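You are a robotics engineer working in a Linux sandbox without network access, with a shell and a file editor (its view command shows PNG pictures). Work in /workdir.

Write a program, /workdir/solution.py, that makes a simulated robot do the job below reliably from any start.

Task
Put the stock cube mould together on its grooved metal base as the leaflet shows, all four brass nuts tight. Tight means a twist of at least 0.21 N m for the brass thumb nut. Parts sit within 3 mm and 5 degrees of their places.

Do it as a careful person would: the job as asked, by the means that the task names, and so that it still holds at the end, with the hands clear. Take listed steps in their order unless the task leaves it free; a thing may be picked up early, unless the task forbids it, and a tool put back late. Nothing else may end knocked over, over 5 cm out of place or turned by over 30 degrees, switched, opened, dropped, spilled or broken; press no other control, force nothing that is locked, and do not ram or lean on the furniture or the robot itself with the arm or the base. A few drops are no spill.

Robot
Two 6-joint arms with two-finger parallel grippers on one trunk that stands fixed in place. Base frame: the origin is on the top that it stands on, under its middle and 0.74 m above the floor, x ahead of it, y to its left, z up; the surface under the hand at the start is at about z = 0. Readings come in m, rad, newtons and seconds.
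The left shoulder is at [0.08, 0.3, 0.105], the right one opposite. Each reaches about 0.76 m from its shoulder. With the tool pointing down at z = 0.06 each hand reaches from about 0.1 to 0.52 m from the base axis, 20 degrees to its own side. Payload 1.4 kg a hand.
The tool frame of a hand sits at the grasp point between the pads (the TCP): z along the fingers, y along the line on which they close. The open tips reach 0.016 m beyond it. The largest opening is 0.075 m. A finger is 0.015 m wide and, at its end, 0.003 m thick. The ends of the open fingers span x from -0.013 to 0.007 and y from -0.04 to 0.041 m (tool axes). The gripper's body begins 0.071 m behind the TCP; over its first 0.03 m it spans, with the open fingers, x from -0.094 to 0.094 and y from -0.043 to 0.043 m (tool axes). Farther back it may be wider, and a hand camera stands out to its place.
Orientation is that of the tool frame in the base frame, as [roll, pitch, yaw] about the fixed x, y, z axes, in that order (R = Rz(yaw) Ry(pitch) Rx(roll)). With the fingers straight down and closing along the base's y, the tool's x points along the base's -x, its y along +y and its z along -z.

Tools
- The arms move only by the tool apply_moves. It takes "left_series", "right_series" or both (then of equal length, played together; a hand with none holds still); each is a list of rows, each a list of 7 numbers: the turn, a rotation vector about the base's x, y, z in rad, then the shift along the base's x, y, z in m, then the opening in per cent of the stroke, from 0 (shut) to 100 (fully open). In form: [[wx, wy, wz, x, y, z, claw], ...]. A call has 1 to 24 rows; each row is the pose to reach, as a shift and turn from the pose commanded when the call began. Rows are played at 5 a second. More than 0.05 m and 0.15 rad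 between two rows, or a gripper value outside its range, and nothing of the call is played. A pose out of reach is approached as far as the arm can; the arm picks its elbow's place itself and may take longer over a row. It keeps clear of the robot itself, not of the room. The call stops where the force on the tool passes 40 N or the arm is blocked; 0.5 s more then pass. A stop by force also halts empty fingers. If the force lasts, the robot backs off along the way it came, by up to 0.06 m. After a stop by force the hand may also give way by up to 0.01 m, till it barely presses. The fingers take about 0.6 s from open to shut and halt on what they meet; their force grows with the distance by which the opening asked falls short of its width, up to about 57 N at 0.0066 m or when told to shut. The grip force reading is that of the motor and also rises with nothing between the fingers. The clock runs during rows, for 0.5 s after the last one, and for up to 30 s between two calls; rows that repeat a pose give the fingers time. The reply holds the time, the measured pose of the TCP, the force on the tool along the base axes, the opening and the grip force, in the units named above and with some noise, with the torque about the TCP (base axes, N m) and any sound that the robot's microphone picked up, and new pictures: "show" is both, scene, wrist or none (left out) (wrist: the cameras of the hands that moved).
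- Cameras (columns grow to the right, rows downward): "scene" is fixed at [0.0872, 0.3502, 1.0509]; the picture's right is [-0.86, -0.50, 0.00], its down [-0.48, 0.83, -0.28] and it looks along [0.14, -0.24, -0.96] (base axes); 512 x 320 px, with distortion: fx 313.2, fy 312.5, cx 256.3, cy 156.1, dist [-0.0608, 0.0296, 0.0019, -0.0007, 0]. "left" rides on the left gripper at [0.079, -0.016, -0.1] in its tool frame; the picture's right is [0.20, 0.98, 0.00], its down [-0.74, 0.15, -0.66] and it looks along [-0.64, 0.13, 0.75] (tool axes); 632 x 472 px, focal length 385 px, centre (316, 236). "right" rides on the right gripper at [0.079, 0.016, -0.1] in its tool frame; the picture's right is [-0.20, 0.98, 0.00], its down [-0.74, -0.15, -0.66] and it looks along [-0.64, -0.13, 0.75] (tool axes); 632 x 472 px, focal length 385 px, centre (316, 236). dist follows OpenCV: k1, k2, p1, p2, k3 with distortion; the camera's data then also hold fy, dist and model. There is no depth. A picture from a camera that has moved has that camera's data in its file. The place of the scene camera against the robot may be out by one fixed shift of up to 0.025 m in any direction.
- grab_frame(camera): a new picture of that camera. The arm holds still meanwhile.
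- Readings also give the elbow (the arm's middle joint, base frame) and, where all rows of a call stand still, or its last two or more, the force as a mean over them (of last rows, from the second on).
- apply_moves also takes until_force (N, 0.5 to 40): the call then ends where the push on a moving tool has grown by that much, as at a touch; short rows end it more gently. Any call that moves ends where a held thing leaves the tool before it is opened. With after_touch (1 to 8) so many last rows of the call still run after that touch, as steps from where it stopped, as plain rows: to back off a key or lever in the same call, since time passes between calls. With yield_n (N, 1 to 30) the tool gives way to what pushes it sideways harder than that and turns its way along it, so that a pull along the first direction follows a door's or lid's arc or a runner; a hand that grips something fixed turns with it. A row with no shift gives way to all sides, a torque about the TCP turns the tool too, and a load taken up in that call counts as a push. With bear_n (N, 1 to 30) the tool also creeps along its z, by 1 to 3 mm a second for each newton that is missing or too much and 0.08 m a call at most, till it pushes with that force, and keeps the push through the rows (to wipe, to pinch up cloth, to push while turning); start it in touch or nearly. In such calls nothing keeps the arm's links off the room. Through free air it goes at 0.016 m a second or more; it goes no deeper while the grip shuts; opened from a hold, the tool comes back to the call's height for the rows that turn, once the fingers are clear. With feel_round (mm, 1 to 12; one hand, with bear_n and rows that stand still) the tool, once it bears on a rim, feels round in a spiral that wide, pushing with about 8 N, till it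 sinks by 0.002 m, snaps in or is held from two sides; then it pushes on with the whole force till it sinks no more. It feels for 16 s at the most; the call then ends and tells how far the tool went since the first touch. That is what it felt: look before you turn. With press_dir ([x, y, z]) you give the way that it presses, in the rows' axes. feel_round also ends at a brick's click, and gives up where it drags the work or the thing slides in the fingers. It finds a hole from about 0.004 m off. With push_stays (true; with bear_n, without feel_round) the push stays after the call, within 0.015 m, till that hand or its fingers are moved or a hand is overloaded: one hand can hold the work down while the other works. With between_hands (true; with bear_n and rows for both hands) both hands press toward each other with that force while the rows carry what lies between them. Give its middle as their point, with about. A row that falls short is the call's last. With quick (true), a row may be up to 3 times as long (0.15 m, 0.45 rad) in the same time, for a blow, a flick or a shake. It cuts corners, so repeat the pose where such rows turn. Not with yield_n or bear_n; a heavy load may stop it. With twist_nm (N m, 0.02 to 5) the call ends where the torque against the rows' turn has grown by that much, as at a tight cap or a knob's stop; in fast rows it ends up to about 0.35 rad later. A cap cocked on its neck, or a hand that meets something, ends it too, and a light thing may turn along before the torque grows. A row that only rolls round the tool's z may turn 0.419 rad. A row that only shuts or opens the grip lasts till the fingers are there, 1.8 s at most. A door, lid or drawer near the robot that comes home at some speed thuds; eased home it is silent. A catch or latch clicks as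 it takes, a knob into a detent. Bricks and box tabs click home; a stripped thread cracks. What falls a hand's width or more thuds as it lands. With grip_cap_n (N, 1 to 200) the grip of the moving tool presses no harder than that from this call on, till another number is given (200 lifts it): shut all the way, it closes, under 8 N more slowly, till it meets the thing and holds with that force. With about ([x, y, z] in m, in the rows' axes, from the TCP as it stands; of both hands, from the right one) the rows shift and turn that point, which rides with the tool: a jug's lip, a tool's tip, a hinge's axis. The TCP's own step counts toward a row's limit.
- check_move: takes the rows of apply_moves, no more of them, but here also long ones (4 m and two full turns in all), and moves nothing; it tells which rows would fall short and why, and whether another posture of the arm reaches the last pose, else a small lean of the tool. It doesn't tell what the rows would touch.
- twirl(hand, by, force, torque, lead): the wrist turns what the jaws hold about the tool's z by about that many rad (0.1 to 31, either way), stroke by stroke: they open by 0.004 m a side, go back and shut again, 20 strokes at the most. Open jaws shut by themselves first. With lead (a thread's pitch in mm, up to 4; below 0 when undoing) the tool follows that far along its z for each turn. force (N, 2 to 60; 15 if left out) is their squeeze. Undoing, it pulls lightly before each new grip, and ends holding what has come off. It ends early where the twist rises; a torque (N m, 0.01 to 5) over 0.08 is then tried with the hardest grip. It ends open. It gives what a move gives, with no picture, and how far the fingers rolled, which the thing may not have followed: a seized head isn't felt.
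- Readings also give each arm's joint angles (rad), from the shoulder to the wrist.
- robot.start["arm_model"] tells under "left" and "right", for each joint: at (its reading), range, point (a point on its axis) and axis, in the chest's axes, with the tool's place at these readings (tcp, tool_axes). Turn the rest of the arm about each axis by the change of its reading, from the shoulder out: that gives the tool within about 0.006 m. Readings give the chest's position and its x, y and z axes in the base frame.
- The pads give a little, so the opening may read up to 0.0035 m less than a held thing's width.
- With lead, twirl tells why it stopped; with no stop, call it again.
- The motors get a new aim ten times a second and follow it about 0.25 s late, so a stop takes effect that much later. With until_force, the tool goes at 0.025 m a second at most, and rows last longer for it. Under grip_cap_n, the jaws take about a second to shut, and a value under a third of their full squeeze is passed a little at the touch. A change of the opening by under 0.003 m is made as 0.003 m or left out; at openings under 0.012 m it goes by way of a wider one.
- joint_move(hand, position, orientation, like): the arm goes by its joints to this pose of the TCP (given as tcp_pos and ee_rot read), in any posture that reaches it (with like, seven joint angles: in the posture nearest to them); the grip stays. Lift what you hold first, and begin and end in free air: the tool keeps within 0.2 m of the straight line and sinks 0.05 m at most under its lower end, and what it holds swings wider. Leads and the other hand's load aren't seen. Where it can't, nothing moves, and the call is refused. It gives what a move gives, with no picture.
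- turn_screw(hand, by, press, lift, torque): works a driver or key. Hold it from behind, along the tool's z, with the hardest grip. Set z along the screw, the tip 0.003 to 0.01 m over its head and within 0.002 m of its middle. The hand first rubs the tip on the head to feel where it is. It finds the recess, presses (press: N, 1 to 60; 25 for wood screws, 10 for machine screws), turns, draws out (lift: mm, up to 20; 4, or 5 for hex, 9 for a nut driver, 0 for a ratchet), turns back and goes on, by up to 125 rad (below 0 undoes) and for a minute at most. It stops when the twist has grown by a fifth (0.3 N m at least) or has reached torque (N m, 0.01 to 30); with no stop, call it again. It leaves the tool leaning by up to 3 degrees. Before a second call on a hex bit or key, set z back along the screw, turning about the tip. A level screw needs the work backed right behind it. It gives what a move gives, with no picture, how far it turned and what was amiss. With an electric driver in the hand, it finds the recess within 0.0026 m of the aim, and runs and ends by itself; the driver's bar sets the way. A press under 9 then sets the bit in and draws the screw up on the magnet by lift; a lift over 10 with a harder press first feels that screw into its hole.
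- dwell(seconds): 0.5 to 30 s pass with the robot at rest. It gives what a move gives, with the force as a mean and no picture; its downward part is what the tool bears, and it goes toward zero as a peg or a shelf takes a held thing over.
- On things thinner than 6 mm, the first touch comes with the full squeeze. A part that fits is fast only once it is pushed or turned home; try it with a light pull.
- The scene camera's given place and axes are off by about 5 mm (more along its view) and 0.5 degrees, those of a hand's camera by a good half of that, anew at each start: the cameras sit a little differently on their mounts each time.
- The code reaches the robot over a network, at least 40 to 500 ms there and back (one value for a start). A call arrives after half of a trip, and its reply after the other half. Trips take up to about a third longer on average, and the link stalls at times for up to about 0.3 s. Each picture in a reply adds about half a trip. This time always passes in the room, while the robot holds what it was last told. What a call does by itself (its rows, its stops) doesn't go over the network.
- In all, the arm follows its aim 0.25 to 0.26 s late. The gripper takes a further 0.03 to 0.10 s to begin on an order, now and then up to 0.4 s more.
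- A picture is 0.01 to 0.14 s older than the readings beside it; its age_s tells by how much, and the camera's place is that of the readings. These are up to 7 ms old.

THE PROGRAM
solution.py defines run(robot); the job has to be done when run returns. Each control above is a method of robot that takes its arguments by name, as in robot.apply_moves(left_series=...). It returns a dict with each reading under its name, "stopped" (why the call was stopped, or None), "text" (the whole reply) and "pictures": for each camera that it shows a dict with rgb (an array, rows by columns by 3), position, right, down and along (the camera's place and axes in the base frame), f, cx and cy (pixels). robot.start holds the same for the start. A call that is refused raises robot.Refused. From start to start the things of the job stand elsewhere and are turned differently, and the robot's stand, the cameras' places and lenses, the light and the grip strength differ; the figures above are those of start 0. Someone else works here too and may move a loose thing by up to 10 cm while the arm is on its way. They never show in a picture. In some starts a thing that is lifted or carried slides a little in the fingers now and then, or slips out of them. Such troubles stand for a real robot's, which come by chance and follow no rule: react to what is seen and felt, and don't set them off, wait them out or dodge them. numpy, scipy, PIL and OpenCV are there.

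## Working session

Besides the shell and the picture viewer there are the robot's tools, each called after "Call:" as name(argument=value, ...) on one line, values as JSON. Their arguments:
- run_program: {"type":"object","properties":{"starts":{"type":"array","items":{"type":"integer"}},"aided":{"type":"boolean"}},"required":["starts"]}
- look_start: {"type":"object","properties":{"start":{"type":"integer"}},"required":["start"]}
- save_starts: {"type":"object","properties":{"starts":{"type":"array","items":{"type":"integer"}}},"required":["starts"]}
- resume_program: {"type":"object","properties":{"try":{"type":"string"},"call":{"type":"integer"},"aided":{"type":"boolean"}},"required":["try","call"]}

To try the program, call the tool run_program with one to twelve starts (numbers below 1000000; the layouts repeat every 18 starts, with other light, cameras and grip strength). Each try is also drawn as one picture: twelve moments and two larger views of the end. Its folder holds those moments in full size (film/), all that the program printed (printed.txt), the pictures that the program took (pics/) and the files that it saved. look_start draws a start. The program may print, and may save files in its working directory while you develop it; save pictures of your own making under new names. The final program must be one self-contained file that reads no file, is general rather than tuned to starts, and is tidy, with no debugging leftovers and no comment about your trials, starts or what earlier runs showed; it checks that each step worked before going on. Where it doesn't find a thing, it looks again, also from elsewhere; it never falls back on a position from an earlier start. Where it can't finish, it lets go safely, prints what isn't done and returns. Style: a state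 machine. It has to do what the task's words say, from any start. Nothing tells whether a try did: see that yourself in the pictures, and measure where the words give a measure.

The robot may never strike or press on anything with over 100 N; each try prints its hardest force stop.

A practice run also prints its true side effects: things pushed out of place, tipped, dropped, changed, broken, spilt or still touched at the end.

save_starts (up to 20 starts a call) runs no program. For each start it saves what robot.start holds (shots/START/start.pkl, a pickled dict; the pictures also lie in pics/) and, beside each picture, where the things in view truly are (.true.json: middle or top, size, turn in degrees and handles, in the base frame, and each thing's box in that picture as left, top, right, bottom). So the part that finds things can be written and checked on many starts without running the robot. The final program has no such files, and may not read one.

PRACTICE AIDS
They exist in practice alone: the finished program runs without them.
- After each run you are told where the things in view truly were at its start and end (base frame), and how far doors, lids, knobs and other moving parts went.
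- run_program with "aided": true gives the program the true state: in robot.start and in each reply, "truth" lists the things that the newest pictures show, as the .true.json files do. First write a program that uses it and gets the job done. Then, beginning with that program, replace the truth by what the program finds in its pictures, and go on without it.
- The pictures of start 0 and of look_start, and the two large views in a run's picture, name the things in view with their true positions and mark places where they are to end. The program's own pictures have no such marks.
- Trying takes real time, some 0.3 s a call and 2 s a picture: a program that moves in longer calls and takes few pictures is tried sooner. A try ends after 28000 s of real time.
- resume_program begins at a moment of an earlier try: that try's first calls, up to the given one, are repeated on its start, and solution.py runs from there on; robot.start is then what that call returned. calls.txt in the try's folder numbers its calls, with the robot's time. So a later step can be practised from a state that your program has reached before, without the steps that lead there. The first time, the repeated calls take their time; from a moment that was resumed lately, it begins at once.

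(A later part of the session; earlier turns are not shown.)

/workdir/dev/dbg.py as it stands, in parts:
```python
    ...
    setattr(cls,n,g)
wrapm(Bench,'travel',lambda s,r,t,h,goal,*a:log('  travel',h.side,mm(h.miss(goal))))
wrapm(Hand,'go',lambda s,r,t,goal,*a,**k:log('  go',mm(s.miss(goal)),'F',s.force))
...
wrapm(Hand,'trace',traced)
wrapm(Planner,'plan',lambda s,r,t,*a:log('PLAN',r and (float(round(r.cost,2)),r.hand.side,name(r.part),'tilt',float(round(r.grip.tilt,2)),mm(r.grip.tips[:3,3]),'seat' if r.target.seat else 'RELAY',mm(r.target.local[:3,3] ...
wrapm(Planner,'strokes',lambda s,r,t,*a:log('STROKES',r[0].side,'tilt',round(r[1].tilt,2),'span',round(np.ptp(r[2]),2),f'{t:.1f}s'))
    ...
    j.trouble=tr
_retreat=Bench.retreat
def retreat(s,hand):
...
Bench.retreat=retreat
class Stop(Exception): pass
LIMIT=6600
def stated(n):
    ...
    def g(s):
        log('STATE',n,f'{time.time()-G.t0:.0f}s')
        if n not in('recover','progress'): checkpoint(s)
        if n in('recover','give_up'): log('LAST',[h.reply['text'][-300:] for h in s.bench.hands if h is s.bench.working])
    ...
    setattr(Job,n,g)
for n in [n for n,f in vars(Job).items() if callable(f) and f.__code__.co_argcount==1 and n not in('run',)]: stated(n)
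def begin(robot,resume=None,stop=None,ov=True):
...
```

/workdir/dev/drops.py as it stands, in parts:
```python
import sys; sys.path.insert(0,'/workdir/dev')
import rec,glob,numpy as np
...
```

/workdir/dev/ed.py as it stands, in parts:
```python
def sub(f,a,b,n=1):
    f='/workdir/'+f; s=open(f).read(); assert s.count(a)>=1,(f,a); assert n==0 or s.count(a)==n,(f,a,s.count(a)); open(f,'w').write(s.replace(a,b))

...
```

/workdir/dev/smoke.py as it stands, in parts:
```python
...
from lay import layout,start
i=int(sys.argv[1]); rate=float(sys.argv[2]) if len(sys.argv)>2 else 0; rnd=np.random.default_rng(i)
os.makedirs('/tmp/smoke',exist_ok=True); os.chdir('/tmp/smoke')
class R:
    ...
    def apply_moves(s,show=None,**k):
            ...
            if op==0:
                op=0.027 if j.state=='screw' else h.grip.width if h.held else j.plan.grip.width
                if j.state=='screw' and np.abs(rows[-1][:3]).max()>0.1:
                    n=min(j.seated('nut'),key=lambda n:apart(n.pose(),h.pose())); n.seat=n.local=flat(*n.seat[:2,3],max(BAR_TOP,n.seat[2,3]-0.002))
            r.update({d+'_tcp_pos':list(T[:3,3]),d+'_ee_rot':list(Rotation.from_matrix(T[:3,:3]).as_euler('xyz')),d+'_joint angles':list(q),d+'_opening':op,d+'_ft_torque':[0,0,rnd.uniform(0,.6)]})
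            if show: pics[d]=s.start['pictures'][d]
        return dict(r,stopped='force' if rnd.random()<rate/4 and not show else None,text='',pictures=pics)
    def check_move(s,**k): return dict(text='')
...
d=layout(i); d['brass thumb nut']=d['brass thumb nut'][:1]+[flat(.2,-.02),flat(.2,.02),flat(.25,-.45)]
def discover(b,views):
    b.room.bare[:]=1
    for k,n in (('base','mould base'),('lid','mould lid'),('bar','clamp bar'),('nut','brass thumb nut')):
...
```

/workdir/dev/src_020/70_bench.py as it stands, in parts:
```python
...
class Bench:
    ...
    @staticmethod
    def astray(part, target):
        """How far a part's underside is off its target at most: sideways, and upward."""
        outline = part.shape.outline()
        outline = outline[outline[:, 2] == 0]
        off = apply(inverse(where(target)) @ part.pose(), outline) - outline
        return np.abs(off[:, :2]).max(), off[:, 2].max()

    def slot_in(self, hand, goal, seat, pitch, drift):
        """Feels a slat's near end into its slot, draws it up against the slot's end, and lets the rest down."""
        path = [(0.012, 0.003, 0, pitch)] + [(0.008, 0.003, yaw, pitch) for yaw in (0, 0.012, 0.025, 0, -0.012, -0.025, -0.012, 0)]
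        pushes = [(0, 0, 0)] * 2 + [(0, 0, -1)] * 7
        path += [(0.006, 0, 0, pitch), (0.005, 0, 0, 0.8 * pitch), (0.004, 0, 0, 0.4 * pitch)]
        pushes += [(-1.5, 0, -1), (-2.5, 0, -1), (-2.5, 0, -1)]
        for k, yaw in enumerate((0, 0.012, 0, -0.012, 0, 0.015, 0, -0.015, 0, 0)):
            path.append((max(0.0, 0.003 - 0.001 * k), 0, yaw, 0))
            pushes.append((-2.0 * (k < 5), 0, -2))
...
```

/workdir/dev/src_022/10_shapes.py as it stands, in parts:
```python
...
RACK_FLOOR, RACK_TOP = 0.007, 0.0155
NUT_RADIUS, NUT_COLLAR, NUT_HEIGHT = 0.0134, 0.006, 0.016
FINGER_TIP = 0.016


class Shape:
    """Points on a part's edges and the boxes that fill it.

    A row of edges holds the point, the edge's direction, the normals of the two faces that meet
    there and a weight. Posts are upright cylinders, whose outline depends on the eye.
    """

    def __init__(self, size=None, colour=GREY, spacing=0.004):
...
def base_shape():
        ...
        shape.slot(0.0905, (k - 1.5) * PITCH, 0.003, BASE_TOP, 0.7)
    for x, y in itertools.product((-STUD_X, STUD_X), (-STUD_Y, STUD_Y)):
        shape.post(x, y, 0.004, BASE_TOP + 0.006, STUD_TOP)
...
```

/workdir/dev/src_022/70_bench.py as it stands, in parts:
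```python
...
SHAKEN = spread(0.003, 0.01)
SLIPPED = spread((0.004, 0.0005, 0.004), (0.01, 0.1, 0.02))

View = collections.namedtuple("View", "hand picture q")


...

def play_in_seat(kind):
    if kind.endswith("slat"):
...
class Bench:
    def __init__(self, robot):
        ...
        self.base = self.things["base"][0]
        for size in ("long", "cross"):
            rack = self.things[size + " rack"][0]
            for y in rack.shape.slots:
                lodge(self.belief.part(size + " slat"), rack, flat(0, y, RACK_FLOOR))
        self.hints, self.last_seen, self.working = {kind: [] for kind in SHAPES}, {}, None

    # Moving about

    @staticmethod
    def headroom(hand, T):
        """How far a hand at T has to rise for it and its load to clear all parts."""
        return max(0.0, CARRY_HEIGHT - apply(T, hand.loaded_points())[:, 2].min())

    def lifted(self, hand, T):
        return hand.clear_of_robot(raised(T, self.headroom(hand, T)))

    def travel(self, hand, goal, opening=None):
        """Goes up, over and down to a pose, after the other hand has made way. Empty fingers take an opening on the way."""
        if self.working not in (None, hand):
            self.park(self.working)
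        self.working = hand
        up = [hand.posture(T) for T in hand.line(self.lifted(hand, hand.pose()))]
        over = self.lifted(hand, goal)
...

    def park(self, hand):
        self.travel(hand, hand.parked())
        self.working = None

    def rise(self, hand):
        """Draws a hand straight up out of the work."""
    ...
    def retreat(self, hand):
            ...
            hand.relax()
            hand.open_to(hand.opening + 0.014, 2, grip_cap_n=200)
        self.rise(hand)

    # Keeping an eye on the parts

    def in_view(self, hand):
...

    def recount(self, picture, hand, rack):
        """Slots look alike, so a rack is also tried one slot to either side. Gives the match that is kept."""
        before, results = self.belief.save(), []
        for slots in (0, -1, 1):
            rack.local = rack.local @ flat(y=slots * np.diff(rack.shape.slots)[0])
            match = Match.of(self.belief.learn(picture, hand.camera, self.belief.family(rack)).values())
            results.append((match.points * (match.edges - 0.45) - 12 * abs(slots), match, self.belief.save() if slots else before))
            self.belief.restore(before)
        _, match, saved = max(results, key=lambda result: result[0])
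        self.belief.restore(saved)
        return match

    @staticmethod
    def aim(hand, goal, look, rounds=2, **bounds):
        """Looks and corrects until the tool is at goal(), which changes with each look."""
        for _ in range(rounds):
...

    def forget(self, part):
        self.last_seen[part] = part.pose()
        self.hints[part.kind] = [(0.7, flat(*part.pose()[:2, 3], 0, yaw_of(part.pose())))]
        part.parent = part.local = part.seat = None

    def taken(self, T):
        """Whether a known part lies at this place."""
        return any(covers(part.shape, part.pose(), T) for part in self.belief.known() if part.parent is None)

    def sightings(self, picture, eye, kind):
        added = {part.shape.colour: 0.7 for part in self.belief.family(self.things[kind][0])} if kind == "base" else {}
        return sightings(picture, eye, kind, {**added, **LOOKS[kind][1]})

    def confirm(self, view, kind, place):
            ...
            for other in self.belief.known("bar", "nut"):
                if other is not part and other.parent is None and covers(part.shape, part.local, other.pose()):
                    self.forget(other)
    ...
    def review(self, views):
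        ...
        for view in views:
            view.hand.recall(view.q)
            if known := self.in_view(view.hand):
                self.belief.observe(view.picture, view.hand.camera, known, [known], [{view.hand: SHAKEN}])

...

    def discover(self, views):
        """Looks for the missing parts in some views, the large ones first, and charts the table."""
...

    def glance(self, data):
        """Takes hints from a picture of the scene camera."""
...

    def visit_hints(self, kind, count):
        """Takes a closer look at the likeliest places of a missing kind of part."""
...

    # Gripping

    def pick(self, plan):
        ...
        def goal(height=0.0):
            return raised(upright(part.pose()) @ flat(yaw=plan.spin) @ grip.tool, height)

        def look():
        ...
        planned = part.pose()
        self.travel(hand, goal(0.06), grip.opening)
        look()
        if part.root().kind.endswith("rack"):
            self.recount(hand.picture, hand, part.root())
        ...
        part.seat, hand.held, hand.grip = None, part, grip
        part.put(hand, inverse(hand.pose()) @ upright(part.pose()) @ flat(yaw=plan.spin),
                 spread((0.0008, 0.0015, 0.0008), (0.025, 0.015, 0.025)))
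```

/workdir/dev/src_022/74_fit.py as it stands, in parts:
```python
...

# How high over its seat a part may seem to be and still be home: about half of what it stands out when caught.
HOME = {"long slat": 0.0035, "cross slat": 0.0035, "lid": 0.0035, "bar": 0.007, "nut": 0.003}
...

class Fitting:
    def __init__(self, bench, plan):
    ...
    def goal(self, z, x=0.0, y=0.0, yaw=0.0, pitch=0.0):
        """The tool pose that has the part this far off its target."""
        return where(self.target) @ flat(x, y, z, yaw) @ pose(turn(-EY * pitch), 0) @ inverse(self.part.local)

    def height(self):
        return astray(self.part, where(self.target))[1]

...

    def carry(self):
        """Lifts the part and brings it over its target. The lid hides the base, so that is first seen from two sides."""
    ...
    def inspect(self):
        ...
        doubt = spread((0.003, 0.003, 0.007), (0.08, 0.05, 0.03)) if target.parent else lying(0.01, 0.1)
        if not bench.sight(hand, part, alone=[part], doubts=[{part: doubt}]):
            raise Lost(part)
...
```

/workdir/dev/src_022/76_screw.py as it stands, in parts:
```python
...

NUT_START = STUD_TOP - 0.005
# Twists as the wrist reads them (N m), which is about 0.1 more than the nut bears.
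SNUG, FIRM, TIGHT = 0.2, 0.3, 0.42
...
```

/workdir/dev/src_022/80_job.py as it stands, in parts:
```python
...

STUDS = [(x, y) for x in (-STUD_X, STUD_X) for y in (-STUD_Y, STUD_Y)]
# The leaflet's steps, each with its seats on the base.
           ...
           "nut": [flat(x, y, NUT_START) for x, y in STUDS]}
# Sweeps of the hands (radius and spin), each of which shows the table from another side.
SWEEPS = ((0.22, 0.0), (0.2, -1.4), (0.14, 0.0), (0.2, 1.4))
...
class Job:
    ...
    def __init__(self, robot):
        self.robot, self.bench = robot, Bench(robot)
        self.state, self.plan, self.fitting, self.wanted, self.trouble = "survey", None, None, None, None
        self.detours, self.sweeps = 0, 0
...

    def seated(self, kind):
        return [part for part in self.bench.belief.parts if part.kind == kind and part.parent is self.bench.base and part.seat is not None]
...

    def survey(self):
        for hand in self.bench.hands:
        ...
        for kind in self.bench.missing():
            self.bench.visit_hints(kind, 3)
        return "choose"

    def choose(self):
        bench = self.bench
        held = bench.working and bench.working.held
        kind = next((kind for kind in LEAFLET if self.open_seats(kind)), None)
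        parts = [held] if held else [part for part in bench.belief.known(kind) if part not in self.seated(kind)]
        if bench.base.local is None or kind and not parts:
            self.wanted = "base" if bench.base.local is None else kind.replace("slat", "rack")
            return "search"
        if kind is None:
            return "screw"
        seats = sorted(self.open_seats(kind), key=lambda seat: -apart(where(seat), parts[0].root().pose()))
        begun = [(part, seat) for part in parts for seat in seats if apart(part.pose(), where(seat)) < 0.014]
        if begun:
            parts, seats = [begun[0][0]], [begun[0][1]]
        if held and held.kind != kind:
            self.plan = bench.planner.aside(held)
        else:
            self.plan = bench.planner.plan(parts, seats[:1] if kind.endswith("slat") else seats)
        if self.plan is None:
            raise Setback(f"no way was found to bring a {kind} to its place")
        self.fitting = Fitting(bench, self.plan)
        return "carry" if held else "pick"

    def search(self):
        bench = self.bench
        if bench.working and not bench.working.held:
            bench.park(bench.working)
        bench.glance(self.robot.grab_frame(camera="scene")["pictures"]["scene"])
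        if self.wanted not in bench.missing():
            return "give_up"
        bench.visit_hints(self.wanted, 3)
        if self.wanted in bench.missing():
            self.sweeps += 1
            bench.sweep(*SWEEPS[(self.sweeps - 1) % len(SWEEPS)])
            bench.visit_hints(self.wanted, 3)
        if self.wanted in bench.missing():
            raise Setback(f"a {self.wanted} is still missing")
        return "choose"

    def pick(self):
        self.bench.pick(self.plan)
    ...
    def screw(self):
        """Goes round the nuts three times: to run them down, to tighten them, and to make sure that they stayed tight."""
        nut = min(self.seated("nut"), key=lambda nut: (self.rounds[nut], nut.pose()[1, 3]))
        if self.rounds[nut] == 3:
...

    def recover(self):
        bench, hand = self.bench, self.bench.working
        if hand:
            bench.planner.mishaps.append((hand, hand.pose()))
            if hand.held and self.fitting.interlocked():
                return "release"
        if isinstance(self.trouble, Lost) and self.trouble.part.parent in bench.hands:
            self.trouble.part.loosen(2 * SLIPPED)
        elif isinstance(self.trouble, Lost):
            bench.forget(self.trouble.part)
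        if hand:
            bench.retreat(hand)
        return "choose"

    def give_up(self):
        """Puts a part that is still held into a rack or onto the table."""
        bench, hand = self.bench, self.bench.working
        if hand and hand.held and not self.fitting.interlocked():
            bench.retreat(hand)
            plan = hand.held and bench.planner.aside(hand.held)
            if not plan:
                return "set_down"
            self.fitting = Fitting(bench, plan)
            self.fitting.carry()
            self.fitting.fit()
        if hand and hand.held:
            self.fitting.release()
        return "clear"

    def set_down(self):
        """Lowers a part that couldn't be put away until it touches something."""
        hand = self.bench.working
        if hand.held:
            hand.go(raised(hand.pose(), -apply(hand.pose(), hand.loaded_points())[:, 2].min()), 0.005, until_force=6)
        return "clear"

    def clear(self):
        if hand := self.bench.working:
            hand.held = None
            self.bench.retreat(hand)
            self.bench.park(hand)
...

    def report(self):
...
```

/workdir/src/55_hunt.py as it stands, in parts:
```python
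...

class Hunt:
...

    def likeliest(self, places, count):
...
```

```bash
cd /workdir; cat > /tmp/e1.py <<'EOF'
import sys; sys.path.insert(0,'/workdir/dev')
from ed import *
# constants and the leaflet move up
sub('src/10_shapes.py','NUT_RADIUS, NUT_COLLAR, NUT_HEIGHT = 0.0134, 0.006, 0.016\nFINGER_TIP = 0.016\n','''NUT_RADIUS, NUT_COLLAR, NUT_HEIGHT = 0.0134, 0.006, 0.016
NUT_START = STUD_TOP - 0.005
FINGER_TIP = 0.016
STUDS = [(x, y) for x in (-STUD_X, STUD_X) for y in (-STUD_Y, STUD_Y)]
# The leaflet's steps, each with its seats on the base.
LEAFLET = {"long slat": [flat(0, (k - 1.5) * PITCH, GROOVE_FLOOR) for k in range(4)],
           "cross slat": [flat((k - 2.5) * PITCH, 0, BASE_TOP, np.pi / 2) for k in range(6)],
           "lid": [flat(0, 0, GRID_TOP - LID_SKIRT)],
           "bar": [flat(x, 0, BAR_FLOOR, np.pi / 2) for x in (-STUD_X, STUD_X)],
           "nut": [flat(x, y, NUT_START) for x, y in STUDS]}
''')
sub('src/10_shapes.py','for x, y in itertools.product((-STUD_X, STUD_X), (-STUD_Y, STUD_Y)):','for x, y in STUDS:')
sub('src/76_screw.py','NUT_START = STUD_TOP - 0.005\n','')
cut('src/80_job.py','STUDS = [','# Sweeps of the hands','')

sub('src/60_plan.py','''            spins = (0.0, np.pi)
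            if part.kind == "nut":
                spins = hand.heading_to(T) - yaw_of(T) + np.arange(-1.8, 1.9, 0.45) if tilt_of(T) < 0.3 else (0.0, np.pi)
            for spin in spins:
''','''            round_from_above = part.kind == "nut" and tilt_of(T) < 0.3
            for spin in hand.heading_to(T) - yaw_of(T) + np.arange(-1.8, 1.9, 0.45) if round_from_above else (0.0, np.pi):
''')

f='src/70_bench.py'
sub(f,'''SLIPPED = spread((0.004, 0.0005, 0.004), (0.01, 0.1, 0.02))
''','''SLIPPED = spread((0.004, 0.0005, 0.004), (0.01, 0.1, 0.02))
# How high over its seat a part may seem to be and still be home: about half of what it stands out when caught.
HOME = {"long slat": 0.0035, "cross slat": 0.0035, "lid": 0.0035, "bar": 0.007, "nut": 0.003}
''')
sub(f,'''def play_in_seat(kind):''','''def astray(part, target):
    """How far a part's underside is off a target at most, whichever way round it fits: sideways, and upward."""
    outline, off = part.shape.outline(), inverse(where(target)) @ part.pose()
    outline = outline[outline[:, 2] == 0]
    spin = yaw_of(off) if part.kind == "nut" else np.pi * round(yaw_of(off) / np.pi)
    shifts = apply(off @ flat(yaw=-spin), outline) - outline
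    return np.abs(shifts[:, :2]).max(), shifts[:, 2].max()


def is_home(part, target):
    sideways, upward = astray(part, target)
    return sideways < 0.004 and -0.01 < upward < HOME[part.kind]


def play_in_seat(kind):''')
cut(f,'        for size in ("long", "cross"):\n            rack = self.things','    # Moving about\n\n    @static','''        for size in ("long", "cross"):
            rack = self.things[size + " rack"][0]
            self.things[size + " slat"] = [self.belief.part(size + " slat") for _ in rack.shape.slots]
            for slat, y in zip(self.things[size + " slat"], rack.shape.slots):
                lodge(slat, rack, flat(0, y, RACK_FLOOR))
        self.hints, self.last_seen = {kind: [] for kind in SHAPES}, {}
        self.unparked = []

    def held(self):
        return next((hand.held for hand in self.hands if hand.held), None)

    def seated(self, kind):
        return [part for part in self.things[kind] if part.parent is self.base and part.seat is not None]

    def open_seats(self, kind):
        return [Target(self.base, seat, True) for seat in LEAFLET[kind]
                if all(apart(seat, part.seat) > 0.01 for part in self.seated(kind))]

''')
sub(f,'''    def travel(self, hand, goal, opening=None):
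        """Goes up, over and down to a pose, after the other hand has made way. Empty fingers take an opening on the way."""
        if self.working not in (None, hand):
            self.park(self.working)
        self.working = hand
        up =''','''    def park(self, but=None):
        """Takes the empty hands out of the way."""
        for hand in [hand for hand in self.unparked if hand is not but and not hand.held]:
            self.swing(hand, hand.parked())
            self.unparked.remove(hand)

    def travel(self, hand, goal, opening=None):
        self.park(but=hand)
        if hand not in self.unparked:
            self.unparked.append(hand)
        self.swing(hand, goal, opening)

    def swing(self, hand, goal, opening=None):
        """Goes up, over and down to a pose. Empty fingers take an opening on the way."""
        up =''')
cut(f,'    def park(self, hand):\n        self.travel(hand, hand.parked())','    def rise(','')
sub(f,'''            hand.open_to(hand.opening + 0.014, 2, grip_cap_n=200)
        self.rise(hand)
''','''            hand.open_to(hand.opening + 0.014, 2, grip_cap_n=200)
        if self.held() is not hand.held and apart(hand.pose(), self.held().pose()) < 0.1:
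            hand.go(hand.pose() @ flat(z=-0.05), 0.012)
        self.rise(hand)
''')
cut(f,'    def recount(self','    @staticmethod\n    def aim(','''    def recount(self, picture, hand, rack):
        """Slots look alike, so a rack is also tried one slot to either side. Gives the match that is kept."""
        matches = {}

        def attempt(slots):
            rack.local = rack.local @ flat(y=slots * np.diff(rack.shape.slots)[0])
            match = Match.of(self.belief.learn(picture, hand.camera, self.belief.family(rack)).values())
            matches[merit := match.points * (match.edges - 0.45) - 12 * abs(slots)] = match
            return merit

        self.belief.settle_on([0], attempt, np.inf)
        self.belief.settle_on([-1, 1], attempt, max(matches))
        return matches[max(matches)]

''') if False else None
cut(f,'    def forget(self, part):','    def taken(self','''    def forget(self, part):
        self.last_seen[part], self.hints[part.kind] = part.pose(), []
        part.parent = part.local = part.seat = None

    def lost(self, kind):
        """The missing parts of a kind that have been seen before."""
        return [part for part in self.things[kind] if part.local is None and part in self.last_seen]

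    def may_have_fallen(self, kind):
        return kind in GRIPS and bool(self.lost(kind))

''')
sub(f,'for part in self.belief.known() if part.parent is None)','for part in self.belief.parts if part.on_table())')
sub(f,'''        return sightings(picture, eye, kind, {**added, **LOOKS[kind][1]})''','''        return sightings(picture, eye, kind, {**added, **LOOKS[kind][1]}) if kind in LOOKS else []''')
sub(f,'if other is not part and other.parent is None and covers(','if other is not part and other.on_table() and covers(')
sub(f,'''        view.hand.recall(view.q)
        self.hints[kind] += fresh
        tried = []''','''        view.hand.recall(view.q)
        tried = []''')
cut(f,'    def discover(self, views):','    def glance(','''    def hunt(self, views, part, place):
        """Looks round a place for a part that may lie any way up, or may have dropped into a seat or a slot."""
        hunt, shape, others = Hunt(self.belief, part.shape), part.shape, self.belief.known(part.kind)
        for view in views:
            self.review([view])
            hunt.add(view.picture, view.hand.camera, self.in_view(view.hand))
        targets = self.planner.slots(part) + (self.open_seats(part.kind) if self.base.local is not None else [])
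        guesses = [*hunt.likeliest(place, 4), self.last_seen[part], *(T for _, T in self.hints[part.kind])]
        guesses = [T for guess in guesses for T in (guess, overturned(shape, guess))] + [where(target) for target in targets]

        def attempt(guess):
            part.put(None, guess, spread(0.003, 0.06))
            matches = []
            for view in views[1:] + views:
                view.hand.recall(view.q)
                parts = list(dict.fromkeys([part, *self.in_view(view.hand)]))
                matches.append(self.belief.learn(view.picture, view.hand.camera, parts)[part])
            match, merit = Match.of(matches[-len(views):]), hunt.merit_of(part.local)
            alone = all(np.linalg.norm(apply(part.local - other.pose(), hunt.middle)) > 0.008 for other in others)
            return alone * match.good(0.6, 80) * (merit > 0.25) * (match.share() + 0.3 * merit)

        if self.belief.settle_on(sorted(guesses, key=hunt.merit_of)[-10:], attempt):
            T = plainest(part.kind, part.local)
            if home := next((target for target in targets if is_home(part, target)), None):
                lodge(part, home.parent, home.local)
            elif apply(T, shape.outline())[:, 2].max() < shape.size[2] + 0.003 and tilt_of(T) < 0.15:
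                part.put(None, flat(*T[:2, 3], 0, yaw_of(T)), lying(0.002, 0.03))
            else:
                part.put(None, T, spread(0.002, 0.03))

    def discover(self, views, hunted=None, place=None):
        """Looks for the missing parts in some views, the large ones first, and charts the table."""
        postures = [hand.q for hand in self.hands]
        self.review(views)
        for kind in self.missing():
            seen = [(view, fresh) for view in views if (fresh := self.sightings(view.picture, eye_of(view), kind))]
            for view, fresh in sorted(seen, key=lambda pair: -pair[1][0][0]):
                self.hints[kind] += fresh
                if kind in self.missing() and not self.may_have_fallen(kind):
                    self.seek(view, kind, fresh)
            if len(views) > 1 and kind not in self.missing():
                self.review([view for view, _ in seen])
        if hunted:
            self.hunt(views, hunted, place)
        self.room.chart([(view.picture, eye_of(view)) for view in views])
        for hand, q in zip(self.hands, postures):
            hand.recall(q)

''')
cut(f,'    def visit_hints(','    # Gripping','''    def visit(self, kind, place):
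        """Takes a closer look at a place, from three sides if a part may have fallen there."""
        hunted, views = self.lost(kind)[0] if self.may_have_fallen(kind) else None, []
        for hand, view in self.vantages(flat(*place[:2, 3]), 0.03 + SHAPES[kind].size[0] / 5):
            if len(views) < (3 if hunted else 1) and all(apart(view @ hand.camera.local, eye_of(other)) > 0.05 for other in views):
                with contextlib.suppress(OutOfReach):
                    self.travel(hand, view, STROKE)
                views.append(self.view(hand))
        if views:
            self.discover(views, hunted, place)

    def visit_hints(self, kind):
        """Visits where a missing kind of part was last seen, and the likeliest places where something like it showed."""
        for part in self.lost(kind):
            self.visit(kind, shifted(self.last_seen[part], self.belief.random.normal(size=3) * 0.015))
        for _ in range(3):
            hints = [hint for hint in self.hints[kind] if not self.taken(hint[1])]
            if kind not in self.missing() or not hints:
                return
            place = max(hints, key=lambda hint: hint[0])[1]
            self.visit(kind, place)
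            self.hints[kind] = [hint for hint in self.hints[kind] if apart(hint[1], place) > 0.03]

''')
sub(f,'''            return raised(upright(part.pose()) @ flat(yaw=plan.spin) @ grip.tool, height)
''','''            return attitude(part) @ flat(yaw=plan.spin) @ shifted(grip.tool, height * grip.tips[:3, 2])
''')
sub(f,'''        self.travel(hand, goal(0.06), grip.opening)
        look()
''','''        self.travel(hand, goal(0.06 if plan.meeting is None else 0.1), grip.opening)
        look()
''')
sub(f,'inverse(hand.pose()) @ upright(part.pose()) @ flat','inverse(hand.pose()) @ attitude(part) @ flat')
open('/workdir/'+f,'a').write('''
    def hand_over(self, plan):
        """Offers a held part to the plan's hand, and lets go once that has it."""
        giver = plan.part.parent
        self.rise(giver)
        self.watch(giver, None)
        self.travel(giver, plan.meeting @ inverse(plan.part.local))
        self.watch(giver, None)
        self.pick(plan)
        giver.held = None
        self.retreat(giver)
        self.park()
''')

f='src/55_hunt.py'
sub(f,'''class Hunt:''','''def plainest(kind, T):
    """Of the poses in which a part looks the same: a bar's with its top up, a nut's with its y level."""
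    if kind == "nut":
        return flat(*T[:3, 3], np.arctan2(T[1, 2], T[0, 2])) @ pose(turn(EY * tilt_of(T)), 0)
    return overturned(SHAPES[kind], T) if kind == "bar" and T[2, 2] < 0 else T


class Hunt:''')
sub(f,'''    def likeliest(self, places, count):
        """The best few poses that differ from each other, from a search that begins at these places."""
        random, relief, length = self.belief.random, self.relief(), self.shape.size[0]
        batches = [self.scatter(some, relief) for some in np.array_split(places, len(places) // 2000 + 1)]
''','''    def likeliest(self, place, count):
        """The best few poses round a place that differ from each other."""
        random, relief, length = self.belief.random, self.relief(), self.shape.size[0]
        batches = [self.scatter(random.normal(place[:2, 3], width, (2000, 2)), relief) for width in np.linspace(0.02, 0.12, 30)]
''')

f='src/60_plan.py'
cut(f,'    def stopovers(self, part):','        spots = sorted(','''    def slots(self, part):
        """The empty slots that a part fits into."""
        racks = self.belief.known("long rack", part.kind.replace("slat", "rack")) if part.kind.endswith("slat") else []
        return [Target(rack, flat(0, y, RACK_FLOOR), False) for rack in racks for y in rack.shape.slots
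                if all(other is rack or abs(y - other.local[1, 3]) > 0.01 for other in self.belief.family(rack))]

    def stopovers(self, part):
        """Places where a part can be set down to be gripped anew: empty slots for slats, bare table for the rest."""
        if part.kind.endswith("slat"):
            yield from self.slots(part)
            return
''')

f='src/74_fit.py'
cut(f,'# How high over its seat a part may seem','class Fitting:','')
sub(f,'''        return where(self.target) @ flat(x, y, z, yaw) @ pose(turn(-EY * pitch), 0) @ inverse(self.part.local)''',
'''        return raised(where(self.target) @ flat(x, y, 0, yaw) @ pose(turn(-EY * pitch), 0) @ inverse(self.part.local), z)''')
sub(f,'astray(self.part, where(self.target))','astray(self.part, self.target)',2)
cut(f,'        if not bench.sight(hand, part, alone=[part], doubts=[{part: doubt}]):',None,'''        seen = tilt_of(target.local) < 0.1 and bench.sight(hand, part, alone=[part], doubts=[{part: doubt}])
        if not seen or target.parent and not is_home(part, target):
            raise Lost(part)
        if target.parent:
            lodge(part, target.parent, target.local)
''')

f='src/80_job.py'
cut(f,'    def seated(self, kind):','    def survey(','')
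sub(f,'self.bench.visit_hints(kind, 3)','self.bench.visit_hints(kind)')
cut(f,'    def choose(self):','    def carry(self):','''    def choose(self):
        """Finds the step that is due. A part that stays missing waits, as the others of its kind may be hiding it."""
        bench = self.bench
        self.kind = next((kind for kind in LEAFLET if bench.open_seats(kind)), None)
        needed = [bench.base] if bench.held() or not self.kind else [bench.base, *(part.root() for part in bench.things[self.kind])]
        self.wanted = next((thing.kind for thing in needed if thing.local is None), None)
        if self.wanted == "base" or self.wanted and (self.detours < 3 or not self.at_hand()):
            return "search"
        return "consider" if self.kind else "screw"

    def at_hand(self):
        return [part for part in self.bench.belief.known(self.kind) if part not in self.bench.seated(self.kind)]

    def search(self):
        bench = self.bench
        bench.park()
        bench.glance(self.robot.grab_frame(camera="scene")["pictures"]["scene"])
        bench.visit_hints(self.wanted)
        if self.wanted in bench.missing():
            self.sweeps += 1
            bench.sweep(*SWEEPS[(self.sweeps - 1) % len(SWEEPS)])
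            bench.visit_hints(self.wanted)
        if self.wanted in bench.missing():
            raise Setback(f"a {self.wanted} is still missing")
        return "choose"

    def consider(self):
        """Plans the next move. What is held comes first, then what lies loose on the base."""
        bench, held = self.bench, self.bench.held()
        parts = [held] if held else self.at_hand()
        parts = [part for part in parts if covers(bench.base.shape, bench.base.pose(), part.pose())] or parts
        seats = sorted(bench.open_seats(self.kind), key=lambda seat: -apart(where(seat), parts[0].root().pose()))
        seats = [seat for seat in seats if astray(parts[0], seat)[0] < 0.014] or seats
        if held and held.kind != self.kind:
            self.plan = bench.planner.aside(held)
        else:
            self.plan = bench.planner.plan(parts, seats[:1] if self.kind.endswith("slat") else seats)
        if self.plan is None:
            raise Setback(f"no way was found to bring a {self.kind} to its place")
        self.fitting = Fitting(bench, self.plan)
        if not held:
            return "pick"
        return "carry" if self.plan.meeting is None else "hand_over"

    def pick(self):
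        self.bench.pick(self.plan)
        return "consider" if self.plan.grip in SIDE_GRIPS[self.kind] else "carry"

    def hand_over(self):
        self.bench.hand_over(self.plan)
        return "carry"

''')
sub(f,'self.state, self.plan, self.fitting, self.wanted, self.trouble = "survey", None, None, None, None','''self.state = "survey"
        self.kind = self.wanted = self.plan = self.fitting = self.trouble = None''')
sub(f,'nut = min(self.seated("nut")','nut = min(self.bench.seated("nut")')
cut(f,'    def recover(self):','    def report(self):','''    def recover(self):
        bench = self.bench
        bench.planner.mishaps += [(hand, hand.pose()) for hand in bench.unparked]
        if bench.held() and self.fitting.interlocked():
            return "release"
        if isinstance(self.trouble, Lost) and self.trouble.part is bench.held():
            self.trouble.part.loosen(2 * SLIPPED)
        elif isinstance(self.trouble, Lost):
            bench.forget(self.trouble.part)
        for hand in bench.unparked:
            bench.retreat(hand)
        return "choose"

    def give_up(self):
        """Puts a part that is still held into a rack or onto the table."""
        bench = self.bench
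        if bench.held() and not self.fitting.interlocked():
            for hand in bench.unparked:
                bench.retreat(hand)
            bench.park()
            plan = bench.held() and bench.planner.aside(bench.held())
            if not plan or plan.meeting is not None:
                return "set_down"
            self.fitting = Fitting(bench, plan)
            self.fitting.carry()
            self.fitting.fit()
        if bench.held():
            self.fitting.release()
        return "clear"

    def set_down(self):
        """Lowers a part that couldn't be put away until it touches something."""
        if part := self.bench.held():
            hand = part.parent
            hand.go(raised(hand.pose(), -apply(hand.pose(), hand.loaded_points())[:, 2].min()), 0.005, until_force=6)
        return "clear"

    def clear(self):
        for hand in self.bench.unparked:
            hand.held = None
            self.bench.retreat(hand)
        self.bench.park()
        return "report"

''')
sub(f,'''        undone = [f"{len(self.open_seats(kind))} x {kind} not in place" for kind in LEAFLET if self.open_seats(kind)]''',
'''        undone = [f"{count} x {kind} not in place" for kind in LEAFLET if (count := len(self.bench.open_seats(kind)))]''')
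EOF
python3 /tmp/e1.py; grep -n "working" src/*.py dev/dbg.py dev/smoke.py dev/pl.py; cat dev/drops.py; OMP_NUM_THREADS=1 python3 dev/drops.py '02[02]*' 2>&1 | cut -c1-400 | head -20
```

```text
src/60_plan.py:80:        """The cost of working at a tool pose and a little above it: it grows near joint limits and obstacles."""
dev/dbg.py:93:        if n in('recover','give_up'): log('LAST',[h.reply['text'][-300:] for h in s.bench.hands if h is s.bench.working])
import sys; sys.path.insert(0,'/workdir/dev')
import rec,glob,numpy as np
for d in sorted(glob.glob('/workdir/runs/'+sys.argv[1])):
    try: L=rec.load(d)
    except FileNotFoundError: continue
    for n,name,kw,r,dt in L:
        if 'left the tool' in str(r.get('stopped')):
            s='left' if 'left_series' in kw else 'right'; p=np.array(r[s+'_tcp_pos'])
            print(d[-11:],n,r['clock'],r['stopped'][:20],len(kw[s+'_series']),p,r[s+'_opening'],[k for k in r if k not in L[0][3]])
            for m in range(n,min(n+12,len(L))):
                t=[t for t in L[m][3].get('truth',[]) if L[m][3].get('pictures') and np.linalg.norm(t['centre'][:2]-p[:2])<.03]
                if t: print('   ',m,[(u['name'],u['centre'],u['tilt']) for u in t]); break
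020_start11 405 652.7 stopped in row 6 (le 19 [ 0.2914 -0.1306  0.143 ] 0.0 ["left joints allow a turn about the tool's z of", 'stopped in row 6 (left hand)']
022_start22 479 903.3 stopped in row 4 (ri 4 [ 0.2595 -0.5155  0.0581] 0.0 ["right joints allow a turn about the tool's z of", 'stopped in row 4 (right hand)']
```

```bash
cd /workdir; cat > /tmp/e2.py <<'EOF'
import sys; sys.path.insert(0,'/workdir/dev')
from ed import *
f='src/70_bench.py'
sub(f,'''        tried = []
        for _, place in sorted(self.hints[kind], key=lambda hint: -hint[0]):''','''        tried, hints = [], self.hints[kind] + [(0.7, self.last_seen[part]) for part in self.lost(kind)]
        for _, place in sorted(hints, key=lambda hint: -hint[0]):''')
f='dev/dbg.py'
cut(f,'_retreat=Bench.retreat','class Stop','''_hunt=Bench.hunt
def describe(part,T):
    return f"mid {mm(apply(T,EZ*part.shape.size[2]/2))} x {T[:3,0]*100} z {T[:3,2]*100}"
def hunt(s,views,part,place):
    t=time.time(); so=s.belief.settle_on; mo=Hunt.merit_of
    def merit_of(h,T): G.merit=mo(h,T); return G.merit
    def settle_on(options,attempt,least=0.0):
        def a(o):
            G.ms=[]; m=attempt(o); ms=[x[part] for x in G.ms[-len(views):]]
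            log('     cand %.2f'%m,'merit %.2f'%G.merit,*['%d:%.2f'%(x.points,x.edges) for x in ms],describe(part,part.local)); return m
        return so(options,a,least)
    s.belief.settle_on=settle_on; Hunt.merit_of=merit_of
    try: _hunt(s,views,part,place)
    finally: del s.belief.settle_on; Hunt.merit_of=mo
    found=part.local is not None
    log('HUNT',name(part),mm(place[:2,3]),f'{time.time()-t:.0f}s',found and (describe(part,part.pose()),part.parent and part.parent.kind,bool(part.on_table()),truth(part,views[-1].hand.reply)))
    if G.ov:
        keep=s.belief.save(); qs=[h.q for h in s.hands]; ims=[]
        for v in views:
            v.hand.recall(v.q); ps=s.in_view(v.hand)
            if ps: _learn(s.belief,v.picture,v.hand.camera,ps)
            ims.append(overlay(s.belief,v.picture,v.hand.camera,[part] if found else [],scale=1.5)[:580])
        sheet(ims,3,f'ov/hunt{G.job.robot._n-1+G.off:04d}.jpg'); s.belief.restore(keep)
        for h,q in zip(s.hands,qs): h.q=q
Bench.hunt=hunt
wrapm(Bench,'forget',lambda s,r,t,part:log('FORGET',name(part),mm(s.last_seen[part][:3,3])))
''')
sub(f,"if h is s.bench.working]","if h in s.bench.unparked]")
sub(f,"wrapm(Bench,'travel',","wrapm(Bench,'swing',")
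sub(f,"'seat' if r.target.seat else 'RELAY',","'seat' if r.target.seat else 'RELAY','SIDE'*(r.grip in SIDE_GRIPS[r.part.kind]),'MEET'*(r.meeting is not None),")
sub(f,"LIMIT=6600","LIMIT=9000")
sub(f,"if n not in('run',)]","if n not in('run','at_hand')]") if "if n not in('run',)]" in open('/workdir/dev/dbg.py').read() else sub(f,"n not in('run',)]","n not in('run','at_hand')]")
sub(f,"if n not in('recover','progress'): checkpoint(s)","if n not in('recover','progress','choose'): checkpoint(s)")
sub('dev/smoke.py',"j.seated('nut')","j.bench.seated('nut')")
sub('dev/smoke.py',"def discover(b,views):\n","""def discover(b,views,hunted=None,place=None):
    if hunted:
        hunted.put(None,flat(),lying(.001,.01)); k=hunted.kind; hunted.kind='bar'; T=list(itertools.islice(b.planner.stopovers(hunted),40))[rnd.integers(10)].local; hunted.kind=k
        if k!='lid' and (k.endswith('slat') or rnd.random()<.6):
            T=T@pose(turn(EX*np.pi/2),0); T=plainest(k,raised(T,-apply(T,hunted.shape.outline())[:,2].min()))
        hunted.put(None,T,lying(.001,.01)); return
""")
EOF
python3 /tmp/e2.py
cat > dev/drop.py <<'EOF'
"""Development: lets parts fall on purpose."""
import dbg, core
from dbg import *
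from lay import layout
class D: left={}; rnd=None; at=None; count=collections.Counter(); times={}
_follow=Hand.follow
def follow(s,path,claws=None,pushes=None,**k):
    j=G.job; caller=sys._getframe(1).f_code.co_name
    if not(s.held and j.state=='carry' and D.at==caller): return _follow(s,path,claws,pushes,**k)
    D.at=None; r=D.rnd; n=r.integers(len(path)//3,len(path))+1; path=list(path[:n]); claws=[s.claw]*n
    if caller=='swing' and s.pose_at(path[-1])[2,3]>0.1 and s.held.kind in('nut','bar'):
        T=s.pose_at(path[-1])
        for _ in range(20):
            with contextlib.suppress(OutOfReach):
                path.append(s.posture(raised(T,.02)@pose(turn(EX*r.uniform(-1,1)),0))); claws.append(0); break
    claws[-1]=min(100,100*(s.grip.width+0.012)/STROKE); log('INJECT',name(s.held),caller,n)
    _follow(s,path,claws); raise Setback('a held thing left the tool')
Hand.follow=follow
_carry=Job.carry
def carry(s):
    p=s.plan.part; D.at=None
    if D.count[p]<D.times.get(p.kind,0) and s.plan.target.seat: D.count[p]+=1; D.at='trace' if D.rnd.random()<.25 else 'swing'
    return _carry(s)
Job.carry=carry
_give=Job.give_up
def give_up(s):
    b=s.bench; log('ABANDON'); print('ABANDON',s.kind)
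    bad=[p for p in b.things[s.kind] if p.seat is None and not p.on_table()]
    if b.held() or not bad: return _give(s)
    for p in bad: b.things[s.kind].remove(p); b.belief.parts.remove(p); LEAFLET[s.kind][:]=[x for x in LEAFLET[s.kind] if x is not b.open_seats(s.kind)[-1].local]
    for h in b.unparked: b.retreat(h)
    return 'progress'
Job.give_up=give_up
def main(robot,modes,limit):
    c=[t['centre'] for t in robot.start['truth'] if t['name']=='mould base'][0]
    i=min(range(18),key=lambda i:np.linalg.norm(layout(i)['mould base'][0][:2,3]-c[:2])); mode=modes[i]
    D.rnd=np.random.default_rng(int(robot.start['pictures']['scene']['rgb'].sum())); dbg.LIMIT=limit; core.PATIENCE=6
    if mode=='slats': D.times={'long slat':1,'cross slat':1}
    if mode=='cross': D.times={'cross slat':1,'lid':1}
    if mode=='rest':
        D.times={'lid':1,'bar':1,'nut':1}; del LEAFLET['long slat'],LEAFLET['cross slat']
        for k in('lid','bar'): LEAFLET[k][:]=[raised(T,-0.021) for T in LEAFLET[k]]; GATES[k]+=0.021
    if mode=='nuts':
        D.times={'nut':2}
        for k in list(LEAFLET)[:-1]: del LEAFLET[k]
    print(i,mode); dbg.main(robot,stop=lambda j:j.state=='screw')
EOF
python3 dev/build.py; export OMP_NUM_THREADS=1; time python3 dev/smoke.py 0 2>&1 | tail -5;  time python3 dev/smoke.py 0 0.03 2>&1 | tail -40
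```

```text
The mould is together and its four nuts are tight.
656 calls
survey: left arm: force
fit: the base isn't where it was
pick: the cross slat isn't where it was
fit: left arm: force
pick: the lid isn't where it was
carry: the base isn't where it was
carry: the base isn't where it was
fit: left arm: force
carry: the base isn't where it was
CRASH in
    return Plan(cost, hand, *pick.site, grip, pick.spin, place.site._replace(local=place.site.local @ flat(yaw=place.spin)))
TypeError: Plan.__new__() takes 8 positional arguments but 9 were given

377 calls
real	0m24.461s
user	0m24.104s
sys	0m0.248s

real	0m16.551s
user	0m16.348s
sys	0m0.186s
```

```bash
cd /workdir; cat > /tmp/e3.py <<'EOF'
import sys; sys.path.insert(0,'/workdir/dev')
from ed import *
f='src/60_plan.py'
sub(f,'''    """A hand at a part or a target, whose frame is turned by spin to suit it."""

    def __init__(self, hand, site, spin, tool, cost):
        self.hand, self.site, self.spin, self.tool, self.cost = hand, site, spin, tool, cost
''','''    """A hand on a part whose frame is turned by spin to suit it. The site is a target, a meeting, or None for where it is."""

    def __init__(self, hand, part, site, spin, tool, cost):
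        self.hand, self.part, self.site, self.spin, self.tool, self.cost = hand, part, site, spin, tool, cost
''')
sub(f,'Reach(hand, site, spin,','Reach(hand, part, site, spin,')
sub(f,'[((part, None), attitude(part))]','[(None, attitude(part))]')
sub(f,'Reach(part.parent, (part, None), 0.0','Reach(part.parent, part, None, 0.0')
sub(f,'[((part, meeting), meeting)]','[(meeting, meeting)]')
sub(f,'''                return Plan(cost, hand, *pick.site, grip, pick.spin, place.site._replace(local=place.site.local @ flat(yaw=place.spin)))''',
'''                target = place.site._replace(local=place.site.local @ flat(yaw=place.spin))
                return Plan(cost, hand, pick.part, pick.site, grip, pick.spin, target)''')
sub('dev/smoke.py',"                op=0.027 if j.state=='screw'","                op=0 if j.state=='recover' and rnd.random()<.7 else 0.027 if j.state=='screw'")
sub('dev/smoke.py',"rnd=np.random.default_rng(i)","rnd=np.random.default_rng(int(sys.argv[3]) if len(sys.argv)>3 else i)")
sub('dev/smoke.py',"rnd.random()<rate/4 and","rnd.random()<rate*(4 if dbg.G.job.state=='carry' else .25) and")
EOF
python3 /tmp/e3.py; python3 dev/build.py; export OMP_NUM_THREADS=1;  time python3 dev/smoke.py 0 0.03 1 2>&1 | tail -8; grep -E "PLAN|SETBACK|CRASH" /tmp/smoke/dbg.txt | sed 's/array//g; s/  */ /g' | cut -c1-150 | head -70
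```

```text
pick: the nut isn't where it was
fit: the nut isn't where it was
fit: the base isn't where it was
screw: the nut isn't where it was
screw: the nut isn't where it was
carry: left arm: force
The mould is together and its four nuts are tight.
1324 calls
[29] PLAN (0.3, 'left', 'long slat#13', 'tilt', 0.0, ([ 0., 0., 20.]), 'seat', '', '', ([ 0., 45., 12.])) 1.0s
[30] SETBACK right arm: force
[30] PLAN (0.3, 'left', 'long slat#13', 'tilt', 0.0, ([ 0., 0., 20.]), 'seat', '', '', ([ 0., 45., 12.])) 1.0s
[39] SETBACK left arm: force
[41] PLAN (0.18, 'left', 'long slat#13', 'tilt', 0.0, ([ 0., 0., 20.]), 'seat', '', '', ([ 0., 45., 12.])) 0.3s
[42] SETBACK left arm: force
[45] PLAN (1.41, 'left', 'long slat#12', 'tilt', 0.5, ([ 0., 0., 20.]), 'seat', '', '', ([ 0., 45., 12.])) 0.8s
[74] PLAN (0.37, 'left', 'long slat#11', 'tilt', 0.0, ([ 0., 0., 20.]), 'seat', '', '', ([ 0., 15., 12.])) 0.7s
[79] SETBACK the long rack isn't where it was
[84] PLAN (1.47, 'left', 'long slat#11', 'tilt', 0.2, ([ 0., 0., 20.]), 'seat', '', '', ([ 0., 15., 12.])) 0.7s
[105] PLAN (0.68, 'left', 'long slat#10', 'tilt', 0.0, ([ 0., 0., 20.]), 'seat', '', '', ([ 0., -15., 12.])) 0.5s
[114] SETBACK left arm: force
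[116] PLAN (0.13, 'left', 'long slat#10', 'tilt', 0.0, ([ 0., 0., 20.]), 'seat', '', '', ([ 0., -15., 12.])) 0.3s
[117] SETBACK left arm: force
[118] PLAN (0.13, 'left', 'long slat#10', 'tilt', 0.0, ([ 0., 0., 20.]), 'seat', '', '', ([ 0., -15., 12.])) 0.3s
[129] PLAN (0.06, 'right', 'long slat#13', 'tilt', 0.0, ([-60., 2., 18.]), 'seat', 'SIDE', '', ([ 0., -45., 12.])) 0.4s
[138] PLAN (1.14, 'left', 'long slat#13', 'tilt', 0.0, ([30., 0., 20.]), 'seat', '', 'MEET', ([ 0., -45., 12.])) 0.7s
[166] PLAN (0.8, 'left', 'cross slat#14', 'tilt', 0.1, ([-2., 0., 19.]), 'seat', '', '', ([75., 0., 20.])) 0.6s
[193] PLAN (0.78, 'left', 'cross slat#15', 'tilt', 0.1, ([-2., 0., 19.]), 'seat', '', '', ([45., 0., 20.])) 0.5s
[220] PLAN (0.78, 'left', 'cross slat#16', 'tilt', 0.1, ([-2., 0., 19.]), 'seat', '', '', ([15., 0., 20.])) 0.4s
[247] PLAN (0.78, 'left', 'cross slat#17', 'tilt', 0.1, ([-2., 0., 19.]), 'seat', '', '', ([-15., 0., 20.])) 0.3s
[250] SETBACK left arm: force
[251] PLAN (1.77, 'left', 'cross slat#19', 'tilt', 0.1, ([-2., 0., 19.]), 'seat', '', '', ([-15., 0., 20.])) 0.3s
[259] SETBACK left arm: force
[271] PLAN (2.77, 'left', 'cross slat#17', 'tilt', 0.0, ([-2., 0., 19.]), 'seat', '', '', ([-15., 0., 20.])) 0.3s
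[298] PLAN (0.78, 'left', 'cross slat#18', 'tilt', 0.1, ([-2., 0., 19.]), 'seat', '', '', ([-45., 0., 20.])) 0.2s
[308] SETBACK left arm: force
[327] PLAN (0.14, 'right', 'cross slat#18', 'tilt', 0.0, ([-52., 2., 14.]), 'seat', 'SIDE', '', ([-75., 0., 20.])) 0.3s
[331] SETBACK the cross slat isn't where it was
[345] PLAN (0.74, 'right', 'cross slat#18', 'tilt', 0.0, ([-52., 2., 14.]), 'seat', 'SIDE', '', ([-75., 0., 20.])) 0.3s
[347] SETBACK the cross slat isn't where it was
[348] PLAN (0.47, 'right', 'cross slat#19', 'tilt', 0.0, ([-52., 2., 14.]), 'seat', 'SIDE', '', ([-75., 0., 20.])) 0.2s
[355] PLAN (2.42, 'left', 'cross slat#19', 'tilt', 0.0, ([28., 0., 19.]), 'seat', '', 'MEET', ([-75., 0., 20.])) 0.4s
[403] PLAN (0.16, 'left', 'cross slat#18', 'tilt', 0.0, ([52., 2., 14.]), 'seat', 'SIDE', '', ([-45., 0., 20.])) 0.2s
[413] PLAN None 1.2s
[413] SETBACK no way was found to bring a cross slat to its place
[415] PLAN None 1.2s
[415] SETBACK no way was found to bring a cross slat to its place
[432] PLAN (0.28, 'right', 'cross slat#18', 'tilt', 0.0, ([-52., 2., 14.]), 'seat', 'SIDE', '', ([-45., 0., 20.])) 0.2s
[441] PLAN (1.72, 'left', 'cross slat#18', 'tilt', 0.0, ([28., 0., 19.]), 'seat', '', 'MEET', ([-45., 0., 20.])) 0.3s
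[477] PLAN (0.64, 'right', 'lid#1', 'tilt', 0.5, ([ 0., 0., 16.]), 'seat', '', '', ([ 0., 0., 41.])) 0.1s
[505] PLAN (1.64, 'right', 'bar#4', 'tilt', 0.0, ([50., 0., 4.]), 'seat', '', '', ([60., 0., 54.])) 0.6s
[531] PLAN (1.65, 'left', 'bar#5', 'tilt', 0.3, ([-50., 0., 4.]), 'seat', '', '', ([-60., 0., 54.])) 0.3s
[559] PLAN (0.2, 'left', 'nut#7', 'tilt', 0.0, ([0., 0., 5.]), 'seat', '', '', ([-60., -80., 73.])) 1.5s
[569] SETBACK left arm: force
[584] PLAN (0.23, 'left', 'nut#8', 'tilt', 0.0, ([0., 0., 5.]), 'seat', '', '', ([ 60., -80., 73.])) 2.2s
[592] SETBACK left arm: force
[609] PLAN (0.31, 'right', 'nut#9', 'tilt', 0.2, ([0., 0., 5.]), 'seat', '', '', ([ 60., -80., 73.])) 2.7s
[632] PLAN (0.22, 'left', 'nut#7', 'tilt', 0.0, ([0., 0., 5.]), 'seat', '', '', ([-60., -80., 73.])) 1.4s
[652] SETBACK the base isn't where it was
[661] PLAN (0.26, 'left', 'nut#7', 'tilt', 0.0, ([0., 0., 5.]), 'seat', '', '', ([-60., -80., 73.])) 1.0s
[674] SETBACK left arm: force
[690] PLAN (0.86, 'left', 'nut#6', 'tilt', 0.6, ([0., 0., 5.]), 'seat', '', '', ([60., 80., 73.])) 0.7s
[710] SETBACK the nut isn't where it was
[710] PLAN (3.4, 'right', 'nut#7', 'tilt', -0.4, ([ 4., 0., 11.]), 'RELAY', '', '', ([230., -30., 2.])) 0.9s
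[724] SETBACK right arm: force
[728] PLAN (0.91, 'right', 'nut#8', 'tilt', 0.5, ([ 4., 0., 11.]), 'RELAY', '', '', ([230., 0., 2.])) 0.7s
[745] SETBACK the nut isn't where it was
[783] PLAN (0.46, 'left', 'nut#7', 'tilt', 0.0, ([0., 0., 5.]), 'seat', '', '', ([-60., 80., 73.])) 1.3s
[806] PLAN (0.2, 'left', 'nut#6', 'tilt', 0.0, ([0., 0., 5.]), 'seat', '', '', ([-60., -80., 73.])) 0.8s
[815] SETBACK left arm: force
[817] PLAN (0.14, 'left', 'nut#6', 'tilt', 0.0, ([0., 0., 5.]), 'seat', '', '', ([-60., -80., 73.])) 0.3s
[820] SETBACK left arm: force
[835] PLAN (0.49, 'right', 'nut#8', 'tilt', 0.5, ([0., 0., 5.]), 'seat', '', '', ([60., 80., 73.])) 0.9s
[846] SETBACK right arm: force
[850] PLAN (0.61, 'left', 'nut#6', 'tilt', 0.0, ([0., 0., 5.]), 'seat', '', '', ([-60., -80., 73.])) 0.8s
[887] PLAN (0.39, 'left', 'nut#8', 'tilt', 0.3, ([0., 0., 5.]), 'seat', '', '', ([60., 80., 73.])) 0.6s
[895] SETBACK left arm: force
[896] PLAN (0.5, 'right', 'nut#8', 'tilt', 0.5, ([0., 0., 5.]), 'seat', '', '', ([60., 80., 73.])) 0.6s
[909] SETBACK right arm: force
real	1m8.218s
user	1m7.815s
sys	0m0.360s
```

```bash
cd /workdir; cat dev/pl.py; cat dev/lay.py
```

```text
import sys; sys.path.insert(0,'/workdir/dev')
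from rp import *
import time
from lay import layout,start
Hand.barred=lambda s,T:s.leeway(s.solve(T)[0])<0.008
class R:
    class Refused(Exception): pass
for i in range(18):
    r=R(); r.start=start(i); j=Job(r); b=j.bench; d=layout(i); b.room.bare[:]=1
    for k,n in (('base','mould base'),('lid','mould lid'),('bar','clamp bar'),('nut','brass thumb nut')):
        for p,T in zip(b.things[k],d.get(n,[])): p.put(None,flat(*T[:2,3],0,yaw_of(T)),lying(.001,.01))
    for n in ('long','cross'):
        Ts=d[n+' slat']; b.things[n+' rack'][0].put(None,flat(*np.mean([t[:2,3] for t in Ts],0),0,yaw_of(Ts[0])),lying(.001,.01))
    out=[]; t=time.time()
    for _ in range(24):
        try: st=j.choose()
        except Setback as e: out.append(str(e)); break
        if st!='pick': break
        p=j.plan; out.append(f"{p.part.kind[:2]}{p.hand.side[0].upper()}{p.grip.tilt*10:.0f}/{p.cost:.1f}"+('' if abs(p.grip.tips[0,3])<.01 else '@%d'%(p.grip.tips[0,3]*100))+('' if p.target.seat else '>'))
        if p.target.parent: lodge(p.part,p.target.parent,p.target.local)
        else: p.part.put(None,p.target.local,lying(.001,.01))
    print(i,f'{time.time()-t:.0f}s',' '.join(out))
import json, pickle, numpy as np
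from vis import planar
def layout(i):
    th=[]
    for c in ['scene','left','right']:
        for t in json.load(open(f'/workdir/shots/{i}/pics/000_{c}.true.json'))['things']:
            if not any(t['name']==u['name'] and t['centre']==u['centre'] for u in th): th.append(t)
    d={}
    for t in th: d.setdefault(t['name'],[]).append(planar(t['centre'][0],t['centre'][1],np.radians(t['yaw'])))
    return d
def start(i): return pickle.load(open(f'/workdir/shots/{i}/start.pkl','rb'))
```

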